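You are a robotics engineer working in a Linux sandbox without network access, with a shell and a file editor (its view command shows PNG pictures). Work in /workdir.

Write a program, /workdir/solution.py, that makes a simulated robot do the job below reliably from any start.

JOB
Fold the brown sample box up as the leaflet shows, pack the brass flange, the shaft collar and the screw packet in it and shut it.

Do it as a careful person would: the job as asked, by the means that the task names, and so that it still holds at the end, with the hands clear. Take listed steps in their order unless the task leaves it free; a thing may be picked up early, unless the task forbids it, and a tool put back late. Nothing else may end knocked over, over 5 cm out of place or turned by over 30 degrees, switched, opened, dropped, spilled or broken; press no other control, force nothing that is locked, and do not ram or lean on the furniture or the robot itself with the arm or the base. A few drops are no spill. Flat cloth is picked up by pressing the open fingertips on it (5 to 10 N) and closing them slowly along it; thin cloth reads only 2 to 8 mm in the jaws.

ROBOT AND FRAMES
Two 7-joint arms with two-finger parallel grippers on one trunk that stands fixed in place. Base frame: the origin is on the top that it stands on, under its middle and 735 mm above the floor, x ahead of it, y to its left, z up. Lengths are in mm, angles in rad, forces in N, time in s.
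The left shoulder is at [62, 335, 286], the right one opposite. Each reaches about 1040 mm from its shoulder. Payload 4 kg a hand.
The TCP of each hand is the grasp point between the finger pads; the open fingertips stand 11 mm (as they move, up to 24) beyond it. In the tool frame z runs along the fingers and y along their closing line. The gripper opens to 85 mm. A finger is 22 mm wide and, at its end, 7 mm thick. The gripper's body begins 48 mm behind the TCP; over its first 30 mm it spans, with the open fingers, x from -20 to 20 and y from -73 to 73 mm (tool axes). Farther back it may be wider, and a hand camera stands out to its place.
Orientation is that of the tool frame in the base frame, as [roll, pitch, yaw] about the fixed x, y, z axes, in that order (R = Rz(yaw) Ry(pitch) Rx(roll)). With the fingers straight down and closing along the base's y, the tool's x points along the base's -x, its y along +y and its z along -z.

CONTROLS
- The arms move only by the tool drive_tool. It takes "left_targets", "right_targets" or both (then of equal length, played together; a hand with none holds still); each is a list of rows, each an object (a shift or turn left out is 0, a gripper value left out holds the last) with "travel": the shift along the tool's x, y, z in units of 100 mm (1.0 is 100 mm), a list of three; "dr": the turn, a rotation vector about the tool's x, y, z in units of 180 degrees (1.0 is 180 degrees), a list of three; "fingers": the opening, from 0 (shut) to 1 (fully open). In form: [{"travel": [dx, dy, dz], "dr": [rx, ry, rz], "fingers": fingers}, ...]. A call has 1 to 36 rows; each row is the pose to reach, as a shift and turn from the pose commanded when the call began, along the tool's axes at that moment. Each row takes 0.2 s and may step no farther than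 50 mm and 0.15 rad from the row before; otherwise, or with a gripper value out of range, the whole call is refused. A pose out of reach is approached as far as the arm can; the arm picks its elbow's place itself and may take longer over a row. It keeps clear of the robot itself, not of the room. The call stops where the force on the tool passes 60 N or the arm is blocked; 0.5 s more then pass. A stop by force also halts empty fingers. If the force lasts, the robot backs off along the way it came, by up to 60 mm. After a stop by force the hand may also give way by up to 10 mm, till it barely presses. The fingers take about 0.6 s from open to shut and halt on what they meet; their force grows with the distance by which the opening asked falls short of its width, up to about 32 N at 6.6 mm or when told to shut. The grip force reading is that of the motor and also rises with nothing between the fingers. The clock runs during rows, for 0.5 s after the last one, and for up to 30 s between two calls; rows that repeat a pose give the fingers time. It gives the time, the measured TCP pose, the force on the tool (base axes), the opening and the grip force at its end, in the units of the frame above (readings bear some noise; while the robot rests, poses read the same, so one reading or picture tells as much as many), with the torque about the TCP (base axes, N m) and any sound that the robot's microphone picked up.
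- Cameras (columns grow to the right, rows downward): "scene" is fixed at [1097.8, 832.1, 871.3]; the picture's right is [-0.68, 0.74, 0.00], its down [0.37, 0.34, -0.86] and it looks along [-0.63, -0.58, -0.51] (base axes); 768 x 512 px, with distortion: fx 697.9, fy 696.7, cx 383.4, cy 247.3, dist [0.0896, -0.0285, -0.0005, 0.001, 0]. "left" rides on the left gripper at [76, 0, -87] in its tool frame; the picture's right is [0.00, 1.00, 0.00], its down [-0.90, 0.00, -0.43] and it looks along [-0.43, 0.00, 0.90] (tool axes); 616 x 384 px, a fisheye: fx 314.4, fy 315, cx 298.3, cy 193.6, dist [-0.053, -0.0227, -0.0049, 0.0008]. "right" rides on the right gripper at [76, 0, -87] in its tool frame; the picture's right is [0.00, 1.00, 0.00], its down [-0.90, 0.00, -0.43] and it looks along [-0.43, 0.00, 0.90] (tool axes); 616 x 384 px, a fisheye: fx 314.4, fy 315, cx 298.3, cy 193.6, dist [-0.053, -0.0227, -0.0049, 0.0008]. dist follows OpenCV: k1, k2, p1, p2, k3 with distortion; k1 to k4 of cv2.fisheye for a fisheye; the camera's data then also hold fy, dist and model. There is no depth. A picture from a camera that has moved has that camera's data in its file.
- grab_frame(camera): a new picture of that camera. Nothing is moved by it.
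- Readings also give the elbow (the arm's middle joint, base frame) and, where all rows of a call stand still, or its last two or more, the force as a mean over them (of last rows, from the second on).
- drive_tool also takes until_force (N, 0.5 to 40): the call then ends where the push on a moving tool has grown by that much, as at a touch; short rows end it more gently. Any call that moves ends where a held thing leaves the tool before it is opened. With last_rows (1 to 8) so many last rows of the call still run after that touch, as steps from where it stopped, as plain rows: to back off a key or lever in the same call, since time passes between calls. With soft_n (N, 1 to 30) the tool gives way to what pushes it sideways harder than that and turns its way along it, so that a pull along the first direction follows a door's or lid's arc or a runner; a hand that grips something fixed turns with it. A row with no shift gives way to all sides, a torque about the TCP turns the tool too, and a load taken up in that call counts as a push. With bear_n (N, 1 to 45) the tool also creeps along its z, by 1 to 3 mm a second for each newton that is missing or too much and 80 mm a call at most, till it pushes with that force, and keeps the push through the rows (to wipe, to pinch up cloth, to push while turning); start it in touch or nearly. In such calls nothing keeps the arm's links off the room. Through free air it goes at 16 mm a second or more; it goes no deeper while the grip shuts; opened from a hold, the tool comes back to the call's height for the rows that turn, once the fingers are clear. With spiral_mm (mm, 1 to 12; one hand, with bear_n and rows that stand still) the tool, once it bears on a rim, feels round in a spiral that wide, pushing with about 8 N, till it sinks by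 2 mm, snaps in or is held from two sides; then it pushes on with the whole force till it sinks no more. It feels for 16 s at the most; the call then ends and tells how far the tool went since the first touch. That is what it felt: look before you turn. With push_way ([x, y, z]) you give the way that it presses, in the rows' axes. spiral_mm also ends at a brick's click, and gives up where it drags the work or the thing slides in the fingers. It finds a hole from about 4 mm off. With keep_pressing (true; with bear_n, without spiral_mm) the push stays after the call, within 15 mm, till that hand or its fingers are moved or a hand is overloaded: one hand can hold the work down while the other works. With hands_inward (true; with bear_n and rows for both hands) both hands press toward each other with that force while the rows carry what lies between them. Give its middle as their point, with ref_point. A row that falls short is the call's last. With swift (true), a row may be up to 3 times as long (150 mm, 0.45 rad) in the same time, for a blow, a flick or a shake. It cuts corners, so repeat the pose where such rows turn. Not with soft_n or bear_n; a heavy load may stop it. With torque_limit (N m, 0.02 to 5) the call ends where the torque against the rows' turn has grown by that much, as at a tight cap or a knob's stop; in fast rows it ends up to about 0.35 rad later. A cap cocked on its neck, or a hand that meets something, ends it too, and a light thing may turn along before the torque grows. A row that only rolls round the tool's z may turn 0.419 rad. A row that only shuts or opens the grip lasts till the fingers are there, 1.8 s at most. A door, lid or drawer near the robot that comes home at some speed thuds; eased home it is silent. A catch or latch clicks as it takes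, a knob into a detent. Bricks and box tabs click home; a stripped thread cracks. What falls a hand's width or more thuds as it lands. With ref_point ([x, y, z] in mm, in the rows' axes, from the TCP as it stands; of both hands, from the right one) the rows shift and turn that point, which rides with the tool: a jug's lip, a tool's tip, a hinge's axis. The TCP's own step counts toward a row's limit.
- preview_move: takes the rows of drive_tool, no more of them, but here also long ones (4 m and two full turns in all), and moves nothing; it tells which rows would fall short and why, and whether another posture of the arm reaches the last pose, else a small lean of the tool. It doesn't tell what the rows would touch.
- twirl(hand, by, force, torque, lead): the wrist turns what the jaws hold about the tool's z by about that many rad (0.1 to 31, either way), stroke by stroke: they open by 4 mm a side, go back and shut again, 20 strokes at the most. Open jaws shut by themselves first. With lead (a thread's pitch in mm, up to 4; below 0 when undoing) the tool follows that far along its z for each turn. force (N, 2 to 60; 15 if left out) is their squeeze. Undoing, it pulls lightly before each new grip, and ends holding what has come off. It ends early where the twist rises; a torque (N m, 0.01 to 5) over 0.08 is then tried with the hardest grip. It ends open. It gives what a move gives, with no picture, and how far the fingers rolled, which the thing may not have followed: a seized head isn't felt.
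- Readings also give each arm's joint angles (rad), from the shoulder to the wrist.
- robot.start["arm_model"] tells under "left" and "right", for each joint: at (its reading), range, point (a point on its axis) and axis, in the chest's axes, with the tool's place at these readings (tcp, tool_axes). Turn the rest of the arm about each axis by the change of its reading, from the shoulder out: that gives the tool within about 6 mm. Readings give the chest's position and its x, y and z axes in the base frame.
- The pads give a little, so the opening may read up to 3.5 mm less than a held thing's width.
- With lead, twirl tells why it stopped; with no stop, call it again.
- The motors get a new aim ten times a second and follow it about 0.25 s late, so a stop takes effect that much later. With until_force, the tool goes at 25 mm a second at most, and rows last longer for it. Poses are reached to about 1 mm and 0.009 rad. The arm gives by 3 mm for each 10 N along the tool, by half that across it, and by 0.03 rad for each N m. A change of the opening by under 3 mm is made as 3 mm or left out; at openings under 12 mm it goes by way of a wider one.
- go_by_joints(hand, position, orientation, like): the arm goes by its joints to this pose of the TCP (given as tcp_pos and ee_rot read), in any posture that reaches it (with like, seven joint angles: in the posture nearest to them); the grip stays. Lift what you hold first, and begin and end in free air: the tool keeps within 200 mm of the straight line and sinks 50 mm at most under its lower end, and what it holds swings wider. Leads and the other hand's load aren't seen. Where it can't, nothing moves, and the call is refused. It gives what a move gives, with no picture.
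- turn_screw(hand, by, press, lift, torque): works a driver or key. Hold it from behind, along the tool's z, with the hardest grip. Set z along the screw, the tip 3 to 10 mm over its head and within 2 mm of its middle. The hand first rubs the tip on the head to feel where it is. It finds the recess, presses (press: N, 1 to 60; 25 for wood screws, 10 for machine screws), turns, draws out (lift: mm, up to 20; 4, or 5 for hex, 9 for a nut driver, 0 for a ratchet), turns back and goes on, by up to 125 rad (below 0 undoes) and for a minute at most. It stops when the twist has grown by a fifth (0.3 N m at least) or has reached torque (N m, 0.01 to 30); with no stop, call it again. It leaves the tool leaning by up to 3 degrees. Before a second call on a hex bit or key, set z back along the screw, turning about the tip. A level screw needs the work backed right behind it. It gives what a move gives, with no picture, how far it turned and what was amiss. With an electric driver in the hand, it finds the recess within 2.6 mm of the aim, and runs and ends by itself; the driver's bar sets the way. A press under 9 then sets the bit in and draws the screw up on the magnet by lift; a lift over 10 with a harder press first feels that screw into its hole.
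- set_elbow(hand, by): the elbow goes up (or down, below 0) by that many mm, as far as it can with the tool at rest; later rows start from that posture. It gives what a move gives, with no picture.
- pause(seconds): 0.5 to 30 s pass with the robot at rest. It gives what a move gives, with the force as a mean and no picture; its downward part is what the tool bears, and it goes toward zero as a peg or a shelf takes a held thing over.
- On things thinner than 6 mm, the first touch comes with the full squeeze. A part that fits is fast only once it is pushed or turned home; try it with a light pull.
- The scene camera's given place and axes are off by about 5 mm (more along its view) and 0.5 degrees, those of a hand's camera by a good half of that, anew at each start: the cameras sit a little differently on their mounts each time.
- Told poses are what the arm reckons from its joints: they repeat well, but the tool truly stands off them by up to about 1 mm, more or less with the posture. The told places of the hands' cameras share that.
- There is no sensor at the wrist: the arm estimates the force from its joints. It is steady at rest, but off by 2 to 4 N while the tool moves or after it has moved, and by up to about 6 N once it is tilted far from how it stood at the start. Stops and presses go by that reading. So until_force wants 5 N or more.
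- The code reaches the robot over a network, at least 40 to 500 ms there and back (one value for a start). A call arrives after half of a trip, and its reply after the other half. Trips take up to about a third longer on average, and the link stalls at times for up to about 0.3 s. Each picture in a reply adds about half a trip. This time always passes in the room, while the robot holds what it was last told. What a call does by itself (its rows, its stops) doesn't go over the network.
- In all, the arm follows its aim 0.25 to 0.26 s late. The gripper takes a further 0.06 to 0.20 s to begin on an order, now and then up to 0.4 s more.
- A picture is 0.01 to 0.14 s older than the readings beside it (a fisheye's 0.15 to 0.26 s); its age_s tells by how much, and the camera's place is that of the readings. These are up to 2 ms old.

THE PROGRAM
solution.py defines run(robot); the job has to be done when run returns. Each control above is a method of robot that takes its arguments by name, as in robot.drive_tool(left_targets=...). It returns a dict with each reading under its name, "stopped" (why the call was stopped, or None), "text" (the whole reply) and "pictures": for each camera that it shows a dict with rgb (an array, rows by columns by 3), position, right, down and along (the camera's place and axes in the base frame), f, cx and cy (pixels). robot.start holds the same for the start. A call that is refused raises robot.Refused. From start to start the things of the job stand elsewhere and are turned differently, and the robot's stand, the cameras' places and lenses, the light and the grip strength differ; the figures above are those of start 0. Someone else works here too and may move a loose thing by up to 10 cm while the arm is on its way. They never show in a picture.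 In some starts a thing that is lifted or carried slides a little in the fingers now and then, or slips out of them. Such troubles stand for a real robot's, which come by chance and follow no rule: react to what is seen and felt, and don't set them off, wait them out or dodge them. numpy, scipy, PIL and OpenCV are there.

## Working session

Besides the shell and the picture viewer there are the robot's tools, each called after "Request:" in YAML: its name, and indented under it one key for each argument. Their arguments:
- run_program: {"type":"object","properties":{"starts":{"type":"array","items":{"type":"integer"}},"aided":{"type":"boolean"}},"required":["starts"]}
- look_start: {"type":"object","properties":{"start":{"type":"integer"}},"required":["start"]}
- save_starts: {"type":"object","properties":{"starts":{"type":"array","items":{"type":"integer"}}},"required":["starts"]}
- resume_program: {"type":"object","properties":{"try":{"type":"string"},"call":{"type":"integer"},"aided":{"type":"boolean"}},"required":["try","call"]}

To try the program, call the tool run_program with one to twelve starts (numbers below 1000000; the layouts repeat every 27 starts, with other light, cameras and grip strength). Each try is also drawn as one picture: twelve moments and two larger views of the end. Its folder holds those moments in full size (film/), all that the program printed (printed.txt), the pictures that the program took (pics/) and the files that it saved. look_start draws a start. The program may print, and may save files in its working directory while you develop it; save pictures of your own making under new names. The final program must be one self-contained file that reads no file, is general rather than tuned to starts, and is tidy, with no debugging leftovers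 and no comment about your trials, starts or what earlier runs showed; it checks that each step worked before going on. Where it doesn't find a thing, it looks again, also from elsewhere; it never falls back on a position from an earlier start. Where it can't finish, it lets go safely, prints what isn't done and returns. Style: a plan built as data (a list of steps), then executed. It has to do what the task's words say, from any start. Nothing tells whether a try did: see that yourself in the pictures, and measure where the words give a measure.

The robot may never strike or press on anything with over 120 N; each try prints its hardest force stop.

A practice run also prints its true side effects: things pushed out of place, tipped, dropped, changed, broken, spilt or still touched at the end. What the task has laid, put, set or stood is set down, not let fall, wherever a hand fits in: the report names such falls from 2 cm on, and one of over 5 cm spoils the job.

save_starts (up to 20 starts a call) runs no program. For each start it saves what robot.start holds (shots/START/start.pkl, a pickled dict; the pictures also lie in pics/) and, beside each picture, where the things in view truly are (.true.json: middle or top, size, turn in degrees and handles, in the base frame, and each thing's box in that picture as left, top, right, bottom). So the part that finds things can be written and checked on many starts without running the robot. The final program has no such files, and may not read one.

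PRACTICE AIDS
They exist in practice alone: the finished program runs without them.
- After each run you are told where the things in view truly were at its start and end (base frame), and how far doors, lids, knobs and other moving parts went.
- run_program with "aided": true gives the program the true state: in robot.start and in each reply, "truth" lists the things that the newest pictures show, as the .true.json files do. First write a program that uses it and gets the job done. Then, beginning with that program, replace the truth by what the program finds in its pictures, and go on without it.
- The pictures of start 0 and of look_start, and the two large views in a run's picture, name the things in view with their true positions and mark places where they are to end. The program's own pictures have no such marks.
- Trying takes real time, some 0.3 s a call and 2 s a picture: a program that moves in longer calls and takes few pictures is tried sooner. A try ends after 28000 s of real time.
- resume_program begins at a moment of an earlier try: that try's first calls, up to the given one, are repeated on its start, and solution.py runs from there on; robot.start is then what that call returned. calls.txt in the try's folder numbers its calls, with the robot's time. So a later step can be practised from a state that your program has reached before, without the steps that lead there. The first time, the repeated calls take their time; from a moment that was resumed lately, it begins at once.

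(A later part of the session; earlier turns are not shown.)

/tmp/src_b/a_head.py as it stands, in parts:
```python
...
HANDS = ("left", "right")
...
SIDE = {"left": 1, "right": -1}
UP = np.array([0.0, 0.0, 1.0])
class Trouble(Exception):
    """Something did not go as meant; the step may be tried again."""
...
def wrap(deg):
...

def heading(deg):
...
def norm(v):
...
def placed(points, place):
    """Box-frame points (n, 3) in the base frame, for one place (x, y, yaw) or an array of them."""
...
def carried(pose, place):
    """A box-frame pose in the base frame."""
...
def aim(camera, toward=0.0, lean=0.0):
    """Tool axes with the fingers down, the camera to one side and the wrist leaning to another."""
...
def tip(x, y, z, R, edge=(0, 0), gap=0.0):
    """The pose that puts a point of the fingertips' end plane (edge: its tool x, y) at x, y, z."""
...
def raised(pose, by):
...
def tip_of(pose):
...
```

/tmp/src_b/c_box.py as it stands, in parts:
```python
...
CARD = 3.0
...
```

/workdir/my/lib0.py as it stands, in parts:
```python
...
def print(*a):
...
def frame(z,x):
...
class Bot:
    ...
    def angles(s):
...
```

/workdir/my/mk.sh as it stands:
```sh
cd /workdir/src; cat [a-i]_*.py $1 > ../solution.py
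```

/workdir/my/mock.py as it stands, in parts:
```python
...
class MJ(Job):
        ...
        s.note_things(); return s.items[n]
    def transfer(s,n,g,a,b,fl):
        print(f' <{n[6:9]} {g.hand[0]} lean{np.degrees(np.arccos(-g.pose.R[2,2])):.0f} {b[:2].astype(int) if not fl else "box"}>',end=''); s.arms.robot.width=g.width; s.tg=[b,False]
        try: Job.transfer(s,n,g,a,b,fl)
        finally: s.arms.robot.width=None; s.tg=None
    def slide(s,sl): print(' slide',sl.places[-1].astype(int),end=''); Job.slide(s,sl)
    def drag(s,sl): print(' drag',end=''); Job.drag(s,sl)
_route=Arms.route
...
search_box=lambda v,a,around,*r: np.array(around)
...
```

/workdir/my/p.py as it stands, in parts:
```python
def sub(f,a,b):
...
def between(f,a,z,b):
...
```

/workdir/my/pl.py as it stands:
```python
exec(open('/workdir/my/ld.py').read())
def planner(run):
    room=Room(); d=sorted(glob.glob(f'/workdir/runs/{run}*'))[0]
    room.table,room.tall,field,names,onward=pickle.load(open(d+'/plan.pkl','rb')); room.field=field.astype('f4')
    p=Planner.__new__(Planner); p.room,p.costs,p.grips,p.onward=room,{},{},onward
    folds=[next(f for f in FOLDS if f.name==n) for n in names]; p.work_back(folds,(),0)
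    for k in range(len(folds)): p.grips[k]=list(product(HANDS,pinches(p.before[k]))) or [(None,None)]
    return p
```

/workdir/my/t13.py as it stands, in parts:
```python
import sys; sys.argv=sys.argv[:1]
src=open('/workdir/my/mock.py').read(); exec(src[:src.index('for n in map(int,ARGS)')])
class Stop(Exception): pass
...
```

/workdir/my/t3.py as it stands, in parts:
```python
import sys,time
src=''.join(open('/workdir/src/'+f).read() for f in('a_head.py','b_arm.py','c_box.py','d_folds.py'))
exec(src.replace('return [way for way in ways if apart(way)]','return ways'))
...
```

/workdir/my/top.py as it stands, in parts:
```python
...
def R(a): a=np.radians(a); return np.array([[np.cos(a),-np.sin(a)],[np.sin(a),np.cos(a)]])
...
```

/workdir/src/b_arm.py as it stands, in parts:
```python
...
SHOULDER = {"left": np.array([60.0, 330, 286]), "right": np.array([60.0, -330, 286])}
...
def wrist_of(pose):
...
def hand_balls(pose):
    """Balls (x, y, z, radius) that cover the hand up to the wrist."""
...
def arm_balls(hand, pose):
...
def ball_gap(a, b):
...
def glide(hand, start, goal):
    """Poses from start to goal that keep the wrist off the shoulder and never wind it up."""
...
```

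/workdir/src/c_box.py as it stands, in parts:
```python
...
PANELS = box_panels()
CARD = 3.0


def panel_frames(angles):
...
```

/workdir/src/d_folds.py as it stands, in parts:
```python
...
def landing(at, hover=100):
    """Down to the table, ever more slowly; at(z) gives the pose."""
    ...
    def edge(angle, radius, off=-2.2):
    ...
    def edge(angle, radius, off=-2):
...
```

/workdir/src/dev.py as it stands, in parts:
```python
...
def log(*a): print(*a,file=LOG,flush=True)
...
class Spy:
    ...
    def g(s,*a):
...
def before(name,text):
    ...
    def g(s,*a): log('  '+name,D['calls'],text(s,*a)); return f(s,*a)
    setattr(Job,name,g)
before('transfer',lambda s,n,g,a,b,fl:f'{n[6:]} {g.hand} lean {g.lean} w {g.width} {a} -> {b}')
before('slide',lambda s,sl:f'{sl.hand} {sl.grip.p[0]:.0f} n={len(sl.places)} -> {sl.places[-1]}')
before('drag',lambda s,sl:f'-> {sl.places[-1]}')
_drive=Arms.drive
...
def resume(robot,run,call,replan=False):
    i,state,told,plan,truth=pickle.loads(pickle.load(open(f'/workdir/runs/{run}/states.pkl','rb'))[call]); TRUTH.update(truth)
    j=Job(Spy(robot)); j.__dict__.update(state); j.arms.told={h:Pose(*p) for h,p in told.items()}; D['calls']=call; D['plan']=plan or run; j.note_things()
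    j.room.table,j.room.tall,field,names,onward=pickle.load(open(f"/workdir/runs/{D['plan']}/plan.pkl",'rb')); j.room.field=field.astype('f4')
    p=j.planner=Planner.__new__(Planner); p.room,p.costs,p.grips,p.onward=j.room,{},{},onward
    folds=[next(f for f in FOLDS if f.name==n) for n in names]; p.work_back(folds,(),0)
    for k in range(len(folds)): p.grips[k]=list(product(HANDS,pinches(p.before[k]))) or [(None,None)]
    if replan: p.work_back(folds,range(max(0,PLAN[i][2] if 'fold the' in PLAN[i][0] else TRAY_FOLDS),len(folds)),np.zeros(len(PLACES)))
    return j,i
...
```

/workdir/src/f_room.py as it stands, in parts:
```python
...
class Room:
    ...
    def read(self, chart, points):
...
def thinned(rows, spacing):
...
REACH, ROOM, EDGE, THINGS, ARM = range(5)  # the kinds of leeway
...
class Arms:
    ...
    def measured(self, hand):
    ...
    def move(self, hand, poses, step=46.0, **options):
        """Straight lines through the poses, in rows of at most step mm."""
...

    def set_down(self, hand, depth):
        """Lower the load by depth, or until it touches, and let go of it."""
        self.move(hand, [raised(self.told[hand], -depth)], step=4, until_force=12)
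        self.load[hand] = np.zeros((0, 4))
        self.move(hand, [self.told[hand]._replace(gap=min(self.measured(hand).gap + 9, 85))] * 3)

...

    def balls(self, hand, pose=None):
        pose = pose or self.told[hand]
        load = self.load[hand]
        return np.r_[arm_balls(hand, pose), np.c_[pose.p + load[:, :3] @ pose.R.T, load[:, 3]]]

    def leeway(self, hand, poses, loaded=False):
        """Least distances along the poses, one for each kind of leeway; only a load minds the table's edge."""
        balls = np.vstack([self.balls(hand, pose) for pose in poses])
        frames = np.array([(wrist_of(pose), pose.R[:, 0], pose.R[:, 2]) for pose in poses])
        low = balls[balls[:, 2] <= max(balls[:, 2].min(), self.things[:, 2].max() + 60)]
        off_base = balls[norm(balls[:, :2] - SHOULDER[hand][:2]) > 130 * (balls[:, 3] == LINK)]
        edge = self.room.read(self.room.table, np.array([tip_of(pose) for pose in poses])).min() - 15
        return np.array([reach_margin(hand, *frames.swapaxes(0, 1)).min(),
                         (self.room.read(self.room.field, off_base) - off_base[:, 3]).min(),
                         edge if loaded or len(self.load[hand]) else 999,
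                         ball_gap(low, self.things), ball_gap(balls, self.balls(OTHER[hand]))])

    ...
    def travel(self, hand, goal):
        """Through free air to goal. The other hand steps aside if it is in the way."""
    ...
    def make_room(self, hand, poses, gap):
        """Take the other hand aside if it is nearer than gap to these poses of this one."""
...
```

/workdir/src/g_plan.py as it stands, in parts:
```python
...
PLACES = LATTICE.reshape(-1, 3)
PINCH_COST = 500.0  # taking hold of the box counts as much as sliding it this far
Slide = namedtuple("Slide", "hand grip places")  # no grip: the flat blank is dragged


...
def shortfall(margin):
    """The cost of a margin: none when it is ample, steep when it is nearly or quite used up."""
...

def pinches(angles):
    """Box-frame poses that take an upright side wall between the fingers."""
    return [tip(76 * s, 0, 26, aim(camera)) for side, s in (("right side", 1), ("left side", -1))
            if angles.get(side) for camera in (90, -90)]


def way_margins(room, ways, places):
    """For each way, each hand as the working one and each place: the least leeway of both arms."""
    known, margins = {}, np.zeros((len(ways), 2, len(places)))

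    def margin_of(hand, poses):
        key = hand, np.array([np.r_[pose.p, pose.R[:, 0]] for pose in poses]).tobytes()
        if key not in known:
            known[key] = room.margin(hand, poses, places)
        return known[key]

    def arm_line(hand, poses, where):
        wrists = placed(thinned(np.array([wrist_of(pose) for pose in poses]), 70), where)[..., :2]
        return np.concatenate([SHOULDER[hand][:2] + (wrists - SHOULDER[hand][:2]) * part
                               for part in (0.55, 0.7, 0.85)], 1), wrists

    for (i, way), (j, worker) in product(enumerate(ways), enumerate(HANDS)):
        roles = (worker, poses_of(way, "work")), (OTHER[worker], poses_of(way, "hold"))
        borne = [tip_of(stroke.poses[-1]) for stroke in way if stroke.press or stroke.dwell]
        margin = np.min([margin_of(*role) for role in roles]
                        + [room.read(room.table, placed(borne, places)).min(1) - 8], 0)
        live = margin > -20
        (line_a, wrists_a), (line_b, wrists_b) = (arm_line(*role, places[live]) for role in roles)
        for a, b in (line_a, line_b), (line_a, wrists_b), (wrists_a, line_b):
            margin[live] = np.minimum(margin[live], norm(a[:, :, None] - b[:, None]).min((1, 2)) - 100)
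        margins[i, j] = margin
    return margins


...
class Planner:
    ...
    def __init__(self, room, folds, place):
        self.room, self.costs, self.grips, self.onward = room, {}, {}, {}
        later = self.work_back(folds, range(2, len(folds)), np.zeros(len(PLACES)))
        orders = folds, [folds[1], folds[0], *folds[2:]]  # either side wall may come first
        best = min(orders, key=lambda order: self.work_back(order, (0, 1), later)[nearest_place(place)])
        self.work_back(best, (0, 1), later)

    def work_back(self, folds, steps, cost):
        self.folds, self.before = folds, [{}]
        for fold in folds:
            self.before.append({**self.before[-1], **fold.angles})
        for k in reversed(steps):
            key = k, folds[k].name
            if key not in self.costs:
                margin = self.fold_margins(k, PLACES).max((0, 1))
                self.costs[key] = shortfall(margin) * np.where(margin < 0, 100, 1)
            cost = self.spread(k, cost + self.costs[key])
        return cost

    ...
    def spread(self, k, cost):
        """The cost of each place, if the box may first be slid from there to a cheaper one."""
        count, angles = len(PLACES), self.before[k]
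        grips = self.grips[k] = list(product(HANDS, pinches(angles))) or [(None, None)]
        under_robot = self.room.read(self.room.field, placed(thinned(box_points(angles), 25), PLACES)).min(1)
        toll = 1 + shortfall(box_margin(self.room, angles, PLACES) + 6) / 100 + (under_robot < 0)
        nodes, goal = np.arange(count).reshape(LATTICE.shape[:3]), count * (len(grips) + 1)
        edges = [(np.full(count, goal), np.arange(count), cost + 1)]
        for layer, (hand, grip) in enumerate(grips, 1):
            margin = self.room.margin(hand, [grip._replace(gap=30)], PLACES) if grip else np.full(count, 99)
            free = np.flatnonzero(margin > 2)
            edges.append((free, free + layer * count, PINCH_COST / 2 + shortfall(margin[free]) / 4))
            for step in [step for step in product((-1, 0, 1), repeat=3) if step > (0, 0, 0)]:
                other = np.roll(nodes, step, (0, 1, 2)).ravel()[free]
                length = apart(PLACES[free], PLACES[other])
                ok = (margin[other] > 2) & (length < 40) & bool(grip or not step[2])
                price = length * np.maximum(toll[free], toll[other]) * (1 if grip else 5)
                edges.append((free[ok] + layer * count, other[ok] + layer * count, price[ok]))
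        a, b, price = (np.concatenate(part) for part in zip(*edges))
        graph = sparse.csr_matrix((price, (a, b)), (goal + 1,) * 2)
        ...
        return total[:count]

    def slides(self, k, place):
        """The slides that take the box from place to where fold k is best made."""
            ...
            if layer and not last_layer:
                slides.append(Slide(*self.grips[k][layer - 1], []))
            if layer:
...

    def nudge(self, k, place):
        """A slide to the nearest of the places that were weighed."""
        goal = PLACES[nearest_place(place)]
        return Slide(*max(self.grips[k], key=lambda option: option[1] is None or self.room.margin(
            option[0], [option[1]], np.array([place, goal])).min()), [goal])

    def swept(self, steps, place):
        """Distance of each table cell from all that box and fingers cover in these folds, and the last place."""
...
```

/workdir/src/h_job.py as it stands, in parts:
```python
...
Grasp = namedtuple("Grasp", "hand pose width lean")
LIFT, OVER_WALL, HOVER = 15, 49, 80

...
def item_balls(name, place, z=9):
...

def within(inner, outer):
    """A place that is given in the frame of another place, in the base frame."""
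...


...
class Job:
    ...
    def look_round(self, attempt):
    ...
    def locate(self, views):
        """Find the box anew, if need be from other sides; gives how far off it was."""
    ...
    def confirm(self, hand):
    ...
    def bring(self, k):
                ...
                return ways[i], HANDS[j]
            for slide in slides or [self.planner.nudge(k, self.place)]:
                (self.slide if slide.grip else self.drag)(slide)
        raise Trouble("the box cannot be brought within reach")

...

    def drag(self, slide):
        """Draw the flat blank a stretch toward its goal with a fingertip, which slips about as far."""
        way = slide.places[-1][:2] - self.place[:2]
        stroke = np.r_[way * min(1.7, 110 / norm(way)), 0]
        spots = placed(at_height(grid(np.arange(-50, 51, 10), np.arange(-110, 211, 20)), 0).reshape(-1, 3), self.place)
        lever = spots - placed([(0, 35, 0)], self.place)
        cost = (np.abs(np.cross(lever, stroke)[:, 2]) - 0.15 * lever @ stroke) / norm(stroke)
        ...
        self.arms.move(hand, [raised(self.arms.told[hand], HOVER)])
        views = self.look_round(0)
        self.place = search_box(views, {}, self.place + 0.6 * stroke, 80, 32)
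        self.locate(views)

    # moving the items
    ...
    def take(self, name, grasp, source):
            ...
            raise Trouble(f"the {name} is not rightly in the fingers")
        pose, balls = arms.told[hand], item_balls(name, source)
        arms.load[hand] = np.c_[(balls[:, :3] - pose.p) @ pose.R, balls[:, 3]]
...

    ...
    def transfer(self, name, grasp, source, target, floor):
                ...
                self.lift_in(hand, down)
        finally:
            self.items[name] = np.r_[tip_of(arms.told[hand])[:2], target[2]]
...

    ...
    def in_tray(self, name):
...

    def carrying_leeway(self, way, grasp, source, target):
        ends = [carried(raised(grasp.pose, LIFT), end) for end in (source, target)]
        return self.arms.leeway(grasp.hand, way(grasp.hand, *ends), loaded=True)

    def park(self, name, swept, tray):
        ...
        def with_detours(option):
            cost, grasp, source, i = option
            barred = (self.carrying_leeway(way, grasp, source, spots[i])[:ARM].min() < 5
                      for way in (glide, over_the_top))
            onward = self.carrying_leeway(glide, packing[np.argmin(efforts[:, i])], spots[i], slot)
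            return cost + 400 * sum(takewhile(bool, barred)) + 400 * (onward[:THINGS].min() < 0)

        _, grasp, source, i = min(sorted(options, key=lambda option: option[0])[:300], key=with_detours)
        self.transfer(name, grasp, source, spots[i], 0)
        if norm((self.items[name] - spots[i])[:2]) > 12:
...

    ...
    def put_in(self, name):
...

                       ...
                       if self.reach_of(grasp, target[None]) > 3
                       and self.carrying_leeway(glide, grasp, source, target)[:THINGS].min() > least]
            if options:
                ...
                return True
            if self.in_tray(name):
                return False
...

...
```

```bash
cd /workdir; python - <<'E'
exec(open('/workdir/my/p.py').read())
# planner
sub('g_plan.py','''Slide = namedtuple("Slide", "hand grip places")  # no grip: the flat blank is dragged
''','''STEPS = [step for step in product((-1, 0, 1), repeat=3) if step > (0, 0, 0)]
# no grip: the flat blank is dragged, or shoved round; steps: how it can go in the lattice; price: per mm
Means = namedtuple("Means", "hand grip steps price")
Slide = namedtuple("Slide", "hand grip places")
''')
between('g_plan.py','def pinches(angles):','def way_margins','''def means_to_slide(angles):
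    """Either hand may pinch an upright side wall, if there is one."""
    pinches = [Means(hand, tip(76 * SIDE[side] * -1, 0, 26, aim(camera)), STEPS, 1)
               for hand, side, camera in product(HANDS, ("right", "left"), (90, -90)) if angles.get(side + " side")]
    return pinches or [Means(None, None, [step for step in STEPS if not step[2]], 5), Means(None, None, STEPS[:1], 12)]


''')
sub('g_plan.py','tip(76 * SIDE[side] * -1, 0','tip(-76 * SIDE[side], 0')
between('g_plan.py','    def arm_line(hand','    for (i, way)','''    def from_above(hand, poses, where):
        """Points over the upper arm, the forearm, the wrist and the hand's widest part."""
        wrists, housings = (placed(thinned(np.array(points), 70), where)[..., :2] for points in (
            [wrist_of(pose) for pose in poses], [pose.p + pose.R @ (70, 0, -153) for pose in poses]))
        upper, fore = (np.concatenate([SHOULDER[hand][:2] * (1 - part) + wrists * part for part in parts], 1)
                       for parts in ((0, 0.12), (0.55, 0.7, 0.85)))
        return upper, fore, wrists, housings

''')
between('g_plan.py','        (line_a, wrists_a)','        margins[i, j] = margin','''        arms = [from_above(*role, places[live]) for role in roles]
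        for (upper, fore, _, _), (_, other_fore, wrists, housings) in arms, arms[::-1]:
            for a, b in (fore, other_fore), (fore, wrists), (upper, wrists), (upper, housings):
                margin[live] = np.minimum(margin[live], norm(a[:, :, None] - b[:, None]).min((1, 2)) - 100)
''')
sub('g_plan.py','self.room, self.costs, self.grips, self.onward = room, {}, {}, {}','self.room, self.costs, self.onward = room, {}, {}')
sub('g_plan.py','''                self.costs[key] = shortfall(margin) * np.where(margin < 0, 100, 1)
''','''                near_edge = np.maximum(130 - self.room.read(self.room.table, PLACES), 0)
                self.costs[key] = shortfall(margin) * np.where(margin < 0, 100, 1) + near_edge
''')
between('g_plan.py','        grips = self.grips[k] =','        under_robot','''        means = means_to_slide(angles)
''')
sub('g_plan.py','count * (len(grips) + 1)','count * (len(means) + 1)')
sub('g_plan.py','for layer, (hand, grip) in enumerate(grips, 1):','for layer, (hand, grip, steps, rate) in enumerate(means, 1):')
sub('g_plan.py','for step in [step for step in product((-1, 0, 1), repeat=3) if step > (0, 0, 0)]:','for step in steps:')
sub('g_plan.py',' & (length < 40) & bool(grip or not step[2])',' & (length < 40)')
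sub('g_plan.py',' * (1 if grip else 5)',' * rate')
sub('g_plan.py','Slide(*self.grips[k][layer - 1], [])','Slide(*means_to_slide(self.before[k])[layer - 1][:2], [])')
between('g_plan.py','        return Slide(*max(self.grips','    def swept','''        best = max(means_to_slide(self.before[k]), key=lambda means: means.grip is None or self.room.margin(
            means.hand, [means.grip], np.array([place, goal])).min())
        return Slide(best.hand, best.grip, [goal])

''')
# job: flat moves
sub('h_job.py','''            for slide in slides or [self.planner.nudge(k, self.place)]:
                (self.slide if slide.grip else self.drag)(slide)
''','''            slides = slides or [self.planner.nudge(k, self.place)]
            if flat:
                self.shift_blank(slides[0].places[-1])
            else:
                for slide in slides:
                    self.slide(slide)
''')
between('h_job.py','    def drag(self, slide):','        stroke = np.r_[way','''    def shift_blank(self, goal):
        """Take the flat blank a stretch toward goal and see where it has got to."""
        way, angle = goal[:2] - self.place[:2], wrap(goal[2] - self.place[2])
        change = self.drag(way) if norm(way) > 2.5 * abs(angle) else self.shove(np.clip(angle, -15, 15))
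        views = self.look_round(0)
        self.place = search_box(views, {}, self.place + change, 80, 32)
        self.locate(views)

    def shove(self, angle):
        """Turn the blank by pushing a side edge with a fingertip, far from the blank's middle."""
        options = []
        for (x, y), hand, camera in product(((119.5, -88), (121, -40), (109, 165), (109, 190)), HANDS, range(0, 360, 90)):
            lever, rest = y - BLANK_MIDDLE[1], x + (7 if camera % 180 else 11)
            depth, side = np.radians(abs(angle)) * (120**2 + lever**2) / abs(lever), np.sign(angle * lever)
            poses = [*landing(lambda z: tip(side * (rest + 8), y, z, aim(camera))).poses,
                     *(tip(side * (rest - depth + back), y, z, aim(camera)) for back, z in ((0, -0.7), (4, 0), (4, 100)))]
            path = [carried(pose, self.place) for pose in poses]
            balls = np.vstack([hand_balls(pose) for pose in path])
            margin = min(self.room.margin(hand, poses, self.place[None])[0],
                         self.room.read(self.room.table, tip_of(path[0])) - 10,
                         *(ball_gap(balls, item_balls(name, place)) for name, place in self.items.items()))
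            options.append((depth + shortfall(margin), margin, hand, path))
        _, margin, hand, path = min(options, key=lambda option: option[0])
        if margin < 0:
            raise Trouble("no hand can turn the blank")
        self.arms.make_room(hand, path, 30)
        self.arms.travel(hand, path[0])
        self.arms.move(hand, path[1:-3])
        self.arms.move(hand, path[-3:-1], step=6)
        self.arms.move(hand, path[-1:])
        return UP * angle

    def drag(self, way):
        """Draw the blank along with a fingertip on it, which slips about as far."""
''')
sub('h_job.py','lever = spots - placed([(0, 35, 0)], self.place)','lever = spots - placed([BLANK_MIDDLE], self.place)')
sub('h_job.py','''        views = self.look_round(0)
        self.place = search_box(views, {}, self.place + 0.6 * stroke, 80, 32)
        self.locate(views)
''','''        return 0.6 * stroke
''')
sub('h_job.py','if norm(way) > 2.5 * abs(angle)','if norm(way) > 2.5 * abs(angle)')
sub('c_box.py','CARD = 3.0\n','CARD = 3.0\nBLANK_MIDDLE = (0, 35, 0)\n')
# packing
sub('h_job.py','LIFT, OVER_WALL, HOVER = 15, 49, 80','LIFT, OVER_WALL, HOVER = 15, 52, 80')
sub('h_job.py','''def within(inner, outer):''','''def load_of(name, grasp):
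    """Balls over the item in the hand, in the tool frame."""
    balls = item_balls(name, (0, 0, 0))
    return np.c_[(balls[:, :3] - grasp.pose.p) @ grasp.pose.R, balls[:, 3]]


def within(inner, outer):''')
between('h_job.py','        pose, balls = arms.told[hand], item_balls','        finally:','''        arms.load[hand] = load_of(name, grasp)
        arms.move(hand, [raised(arms.told[hand], LIFT)])

    def stop_by_tray(self, name, grasp, source, target):
        """The handiest pose beside the tray, just over the table, from which the item can be lifted in."""
        hand, load, down = grasp.hand, load_of(name, grasp), carried(grasp.pose, target)._replace(gap=0.0)
        ways = [heading(float(a)) * r for a, r in product(range(0, 360, 20), (80, 110, 140, 170))]
        for way in sorted(ways, key=lambda way: norm((target + way - source)[:2]) + 2 * norm(way)):
            stop = down._replace(p=down.p + way + UP * LIFT)
            if self.arms.leeway(hand, [stop], load)[:ARM].min() > 10:
                over = glide(hand, raised(stop, OVER_WALL - LIFT), raised(down, OVER_WALL))
                if self.arms.leeway(hand, over, load)[:THINGS].min() > 0:
                    return stop

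    def approach_tray(self, hand, stop, down):
        """Bring the load to the stop; gives how far it is felt to have slid down in the fingers."""
        arms = self.arms
        arms.make_room(hand, [stop, *glide(hand, stop, raised(down, OVER_WALL))], 20)
        arms.travel(hand, stop)
        arms.lower(hand, LIFT)
        sag = max(0, arms.measured(hand).p[2] - (stop.p[2] - LIFT))
        arms.move(hand, [raised(stop, sag)])
        arms.told[hand] = arms.measured(hand)._replace(gap=0.0)
        return sag

    def lift_in(self, hand, down, sag):
        """Lift the load only as much as the wall asks, and only once the box is seen to be there."""
        arms, over = self.arms, raised(down, OVER_WALL - CARD + sag)
        up = raised(arms.told[hand], over.p[2] - arms.told[hand].p[2])
        self.confirm(hand)
        arms.move(hand, [up, up, *glide(hand, up, over)])
        self.confirm(hand)
        arms.move(hand, [raised(down, 20), raised(down, LIFT)])

    def transfer(self, name, grasp, source, target, floor=0.0, stop=None):
        """Move an item to a place on the table, or onto the box's floor; from outside, by way of a stop."""
        arms, hand = self.arms, grasp.hand
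        down = carried(raised(grasp.pose, floor), target)._replace(gap=0.0)
        self.take(name, grasp, source)
        try:
            if floor:
                self.lift_in(hand, down, self.approach_tray(hand, stop, down) if stop else 0)
            else:
                arms.travel(hand, raised(down, LIFT))
''')
sub('h_job.py','''    def carrying_leeway(self, way, grasp, source, target):
        ends = [carried(raised(grasp.pose, LIFT), end) for end in (source, target)]
        return self.arms.leeway(grasp.hand, way(grasp.hand, *ends), loaded=True)''','''    def carrying_leeway(self, way, name, grasp, source, target):
        ends = [carried(raised(grasp.pose, LIFT), end) for end in (source, target)]
        return self.arms.leeway(grasp.hand, way(grasp.hand, *ends), load_of(name, grasp))''')
sub('h_job.py','self.carrying_leeway(way, grasp, source','self.carrying_leeway(way, name, grasp, source')
sub('h_job.py','self.carrying_leeway(glide, packing[','self.carrying_leeway(glide, name, packing[')
sub('h_job.py','self.transfer(name, grasp, source, spots[i], 0)','self.transfer(name, grasp, source, spots[i])')
between('h_job.py','                       and self.carrying_leeway(glide, grasp','            if self.in_tray(name):','''                       and self.carrying_leeway(glide, name, grasp, source, target)[:THINGS].min() > least]
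            for _, grasp, source in sorted(options, key=lambda option: option[0]):
                stop = None if self.in_tray(name) else self.stop_by_tray(name, grasp, source, target)
                if stop or self.in_tray(name):
                    self.transfer(name, grasp, source, target, CARD, stop)
                    return True
''')
# arms
between('f_room.py','    def set_down(self','        self.load[hand] = np.zeros((0, 4))\n        self.move','''    def lower(self, hand, depth):
        """Lower the load by depth, or until it touches."""
        self.move(hand, [raised(self.told[hand], -depth)], step=4, until_force=12)

    def set_down(self, hand, depth):
        self.lower(hand, depth)
''')
between('f_room.py','    def balls(self, hand','        frames = np.array([(wrist_of','''    def balls(self, hand, pose=None, load=None):
        pose, load = pose or self.told[hand], self.load[hand] if load is None else load
        return np.r_[arm_balls(hand, pose), np.c_[pose.p + load[:, :3] @ pose.R.T, load[:, 3]]]

    def leeway(self, hand, poses, load=None):
        """Least distances along the poses, one for each kind of leeway; only a load minds the table's edge."""
        load = self.load[hand] if load is None else load
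        balls = np.vstack([self.balls(hand, pose, load) for pose in poses])
''')
sub('f_room.py','edge if loaded or len(self.load[hand]) else 999','edge if len(load) else 999')
# dev
sub('dev.py',"p.room,p.costs,p.grips,p.onward=j.room,{},{},onward","p.room,p.costs,p.onward=j.room,{},onward")
sub('dev.py',"    for k in range(len(folds)): p.grips[k]=list(product(HANDS,pinches(p.before[k]))) or [(None,None)]\n","")
sub('dev.py',"lambda s,n,g,a,b,fl:f'{n[6:]} {g.hand} lean {g.lean} w {g.width} {a} -> {b}')","lambda s,n,g,a,b,fl=0,st=None:f'{n[6:]} {g.hand} lean {g.lean} w {g.width} {a} -> {b}'+(f' via {tip_of(st)[:2]}' if st else ''))\nwrap_method('approach_tray',lambda s,r,*a: log('  sag %.1f'%r))")
sub('dev.py',"before('drag',lambda s,sl:f'-> {sl.places[-1]}')","before('drag',lambda s,w:f'{w}'); before('shove',lambda s,w:f'{w:.0f}')")
E
sed -i 's/p.room,p.costs,p.grips,p.onward=room,{},{},onward/p.room,p.costs,p.onward=room,{},onward/; /p.grips\[k\]/d' my/pl.py
python - <<'E'
s=open('/workdir/my/mock.py').read()
s=s.replace("def transfer(s,n,g,a,b,fl):","def transfer(s,n,g,a,b,fl=0,st=None):").replace("Job.transfer(s,n,g,a,b,fl)","Job.transfer(s,n,g,a,b,fl,st)")
s=s.replace("    def drag(s,sl): print(' drag',end=''); Job.drag(s,sl)","    def drag(s,w): print(' drag',w.astype(int),end=''); return Job.drag(s,w)\n    def shove(s,w): print(' shove',int(w),end=''); return Job.shove(s,w)")
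open('/workdir/my/mock.py','w').write(s)
E
python -c "
exec(open('/workdir/my/ld.py').read()); print(STEPS)"; rm -f /tmp/plan*.pkl; ls shots; (python my/mock.py 15 2 > /tmp/m1.txt 2>&1 &) ; python my/mock.py 7 0; sleep 20; cat /tmp/m1.txt
```

```text
[(0, 0, 1), (0, 1, -1), (0, 1, 0), (0, 1, 1), (1, -1, -1), (1, -1, 0), (1, -1, 1), (1, 0, -1), (1, 0, 0), (1, 0, 1), (1, 1, -1), (1, 1, 0), (1, 1, 1)]
0
1
10
11
12
13
14
15
16
17
18
19
2
20
21
22
23
24
25
26
29
3
4
5
50
53
6
7
8
9
7: <col r lean10 [ 250 -220]> <pac l lean30 [250 500]> drag [33 34] slide [200 160 -10] slide [220  20  10] <fla r lean30 box> <col r lean10 box> <pac l lean10 [250 500]> <pac l lean10 box> (7s) slide [ 120 -100  -60] | high 161 297 2234 91 92s
0: <fla r lean30 [ 230 -320]> <pac l lean40 [250 500]> drag [ 11 -28] slide [200  40  80] slide [220  20  10] <fla r lean20 box> <col r lean20 box> (5s) <pac l lean10 [250 500]> <pac l lean10 box> (9s) slide [ 120 -100  -60] | high 65 297 2226 91 97s
15: <col l lean40 [430   0]> <fla r lean30 [ 190 -140]> drag [-40  15] shove 4 slide [240 140 -10] slide [200 100  30] <fla r lean10 box> <col l lean30 box> <pac l lean0 box> slide [120  80 -80] (4s) (2s) | high 64 298 2268 91 76s
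2: <col l lean10 [410 340]> <fla l lean40 [ 170 -160]> drag [ 20 -20] slide [260  60  20] slide [220  80  40] <fla r lean20 box> <col l lean0 box> <pac l lean0 [350   0]> <pac l lean0 box> (5s) slide [ 120  100 -120] | high 65 296 2216 91 120s
```

```bash
cd /workdir; sh my/mk.sh dev.py; python -c "import ast;ast.parse(open('solution.py').read())"
```

```text
(no output)
```

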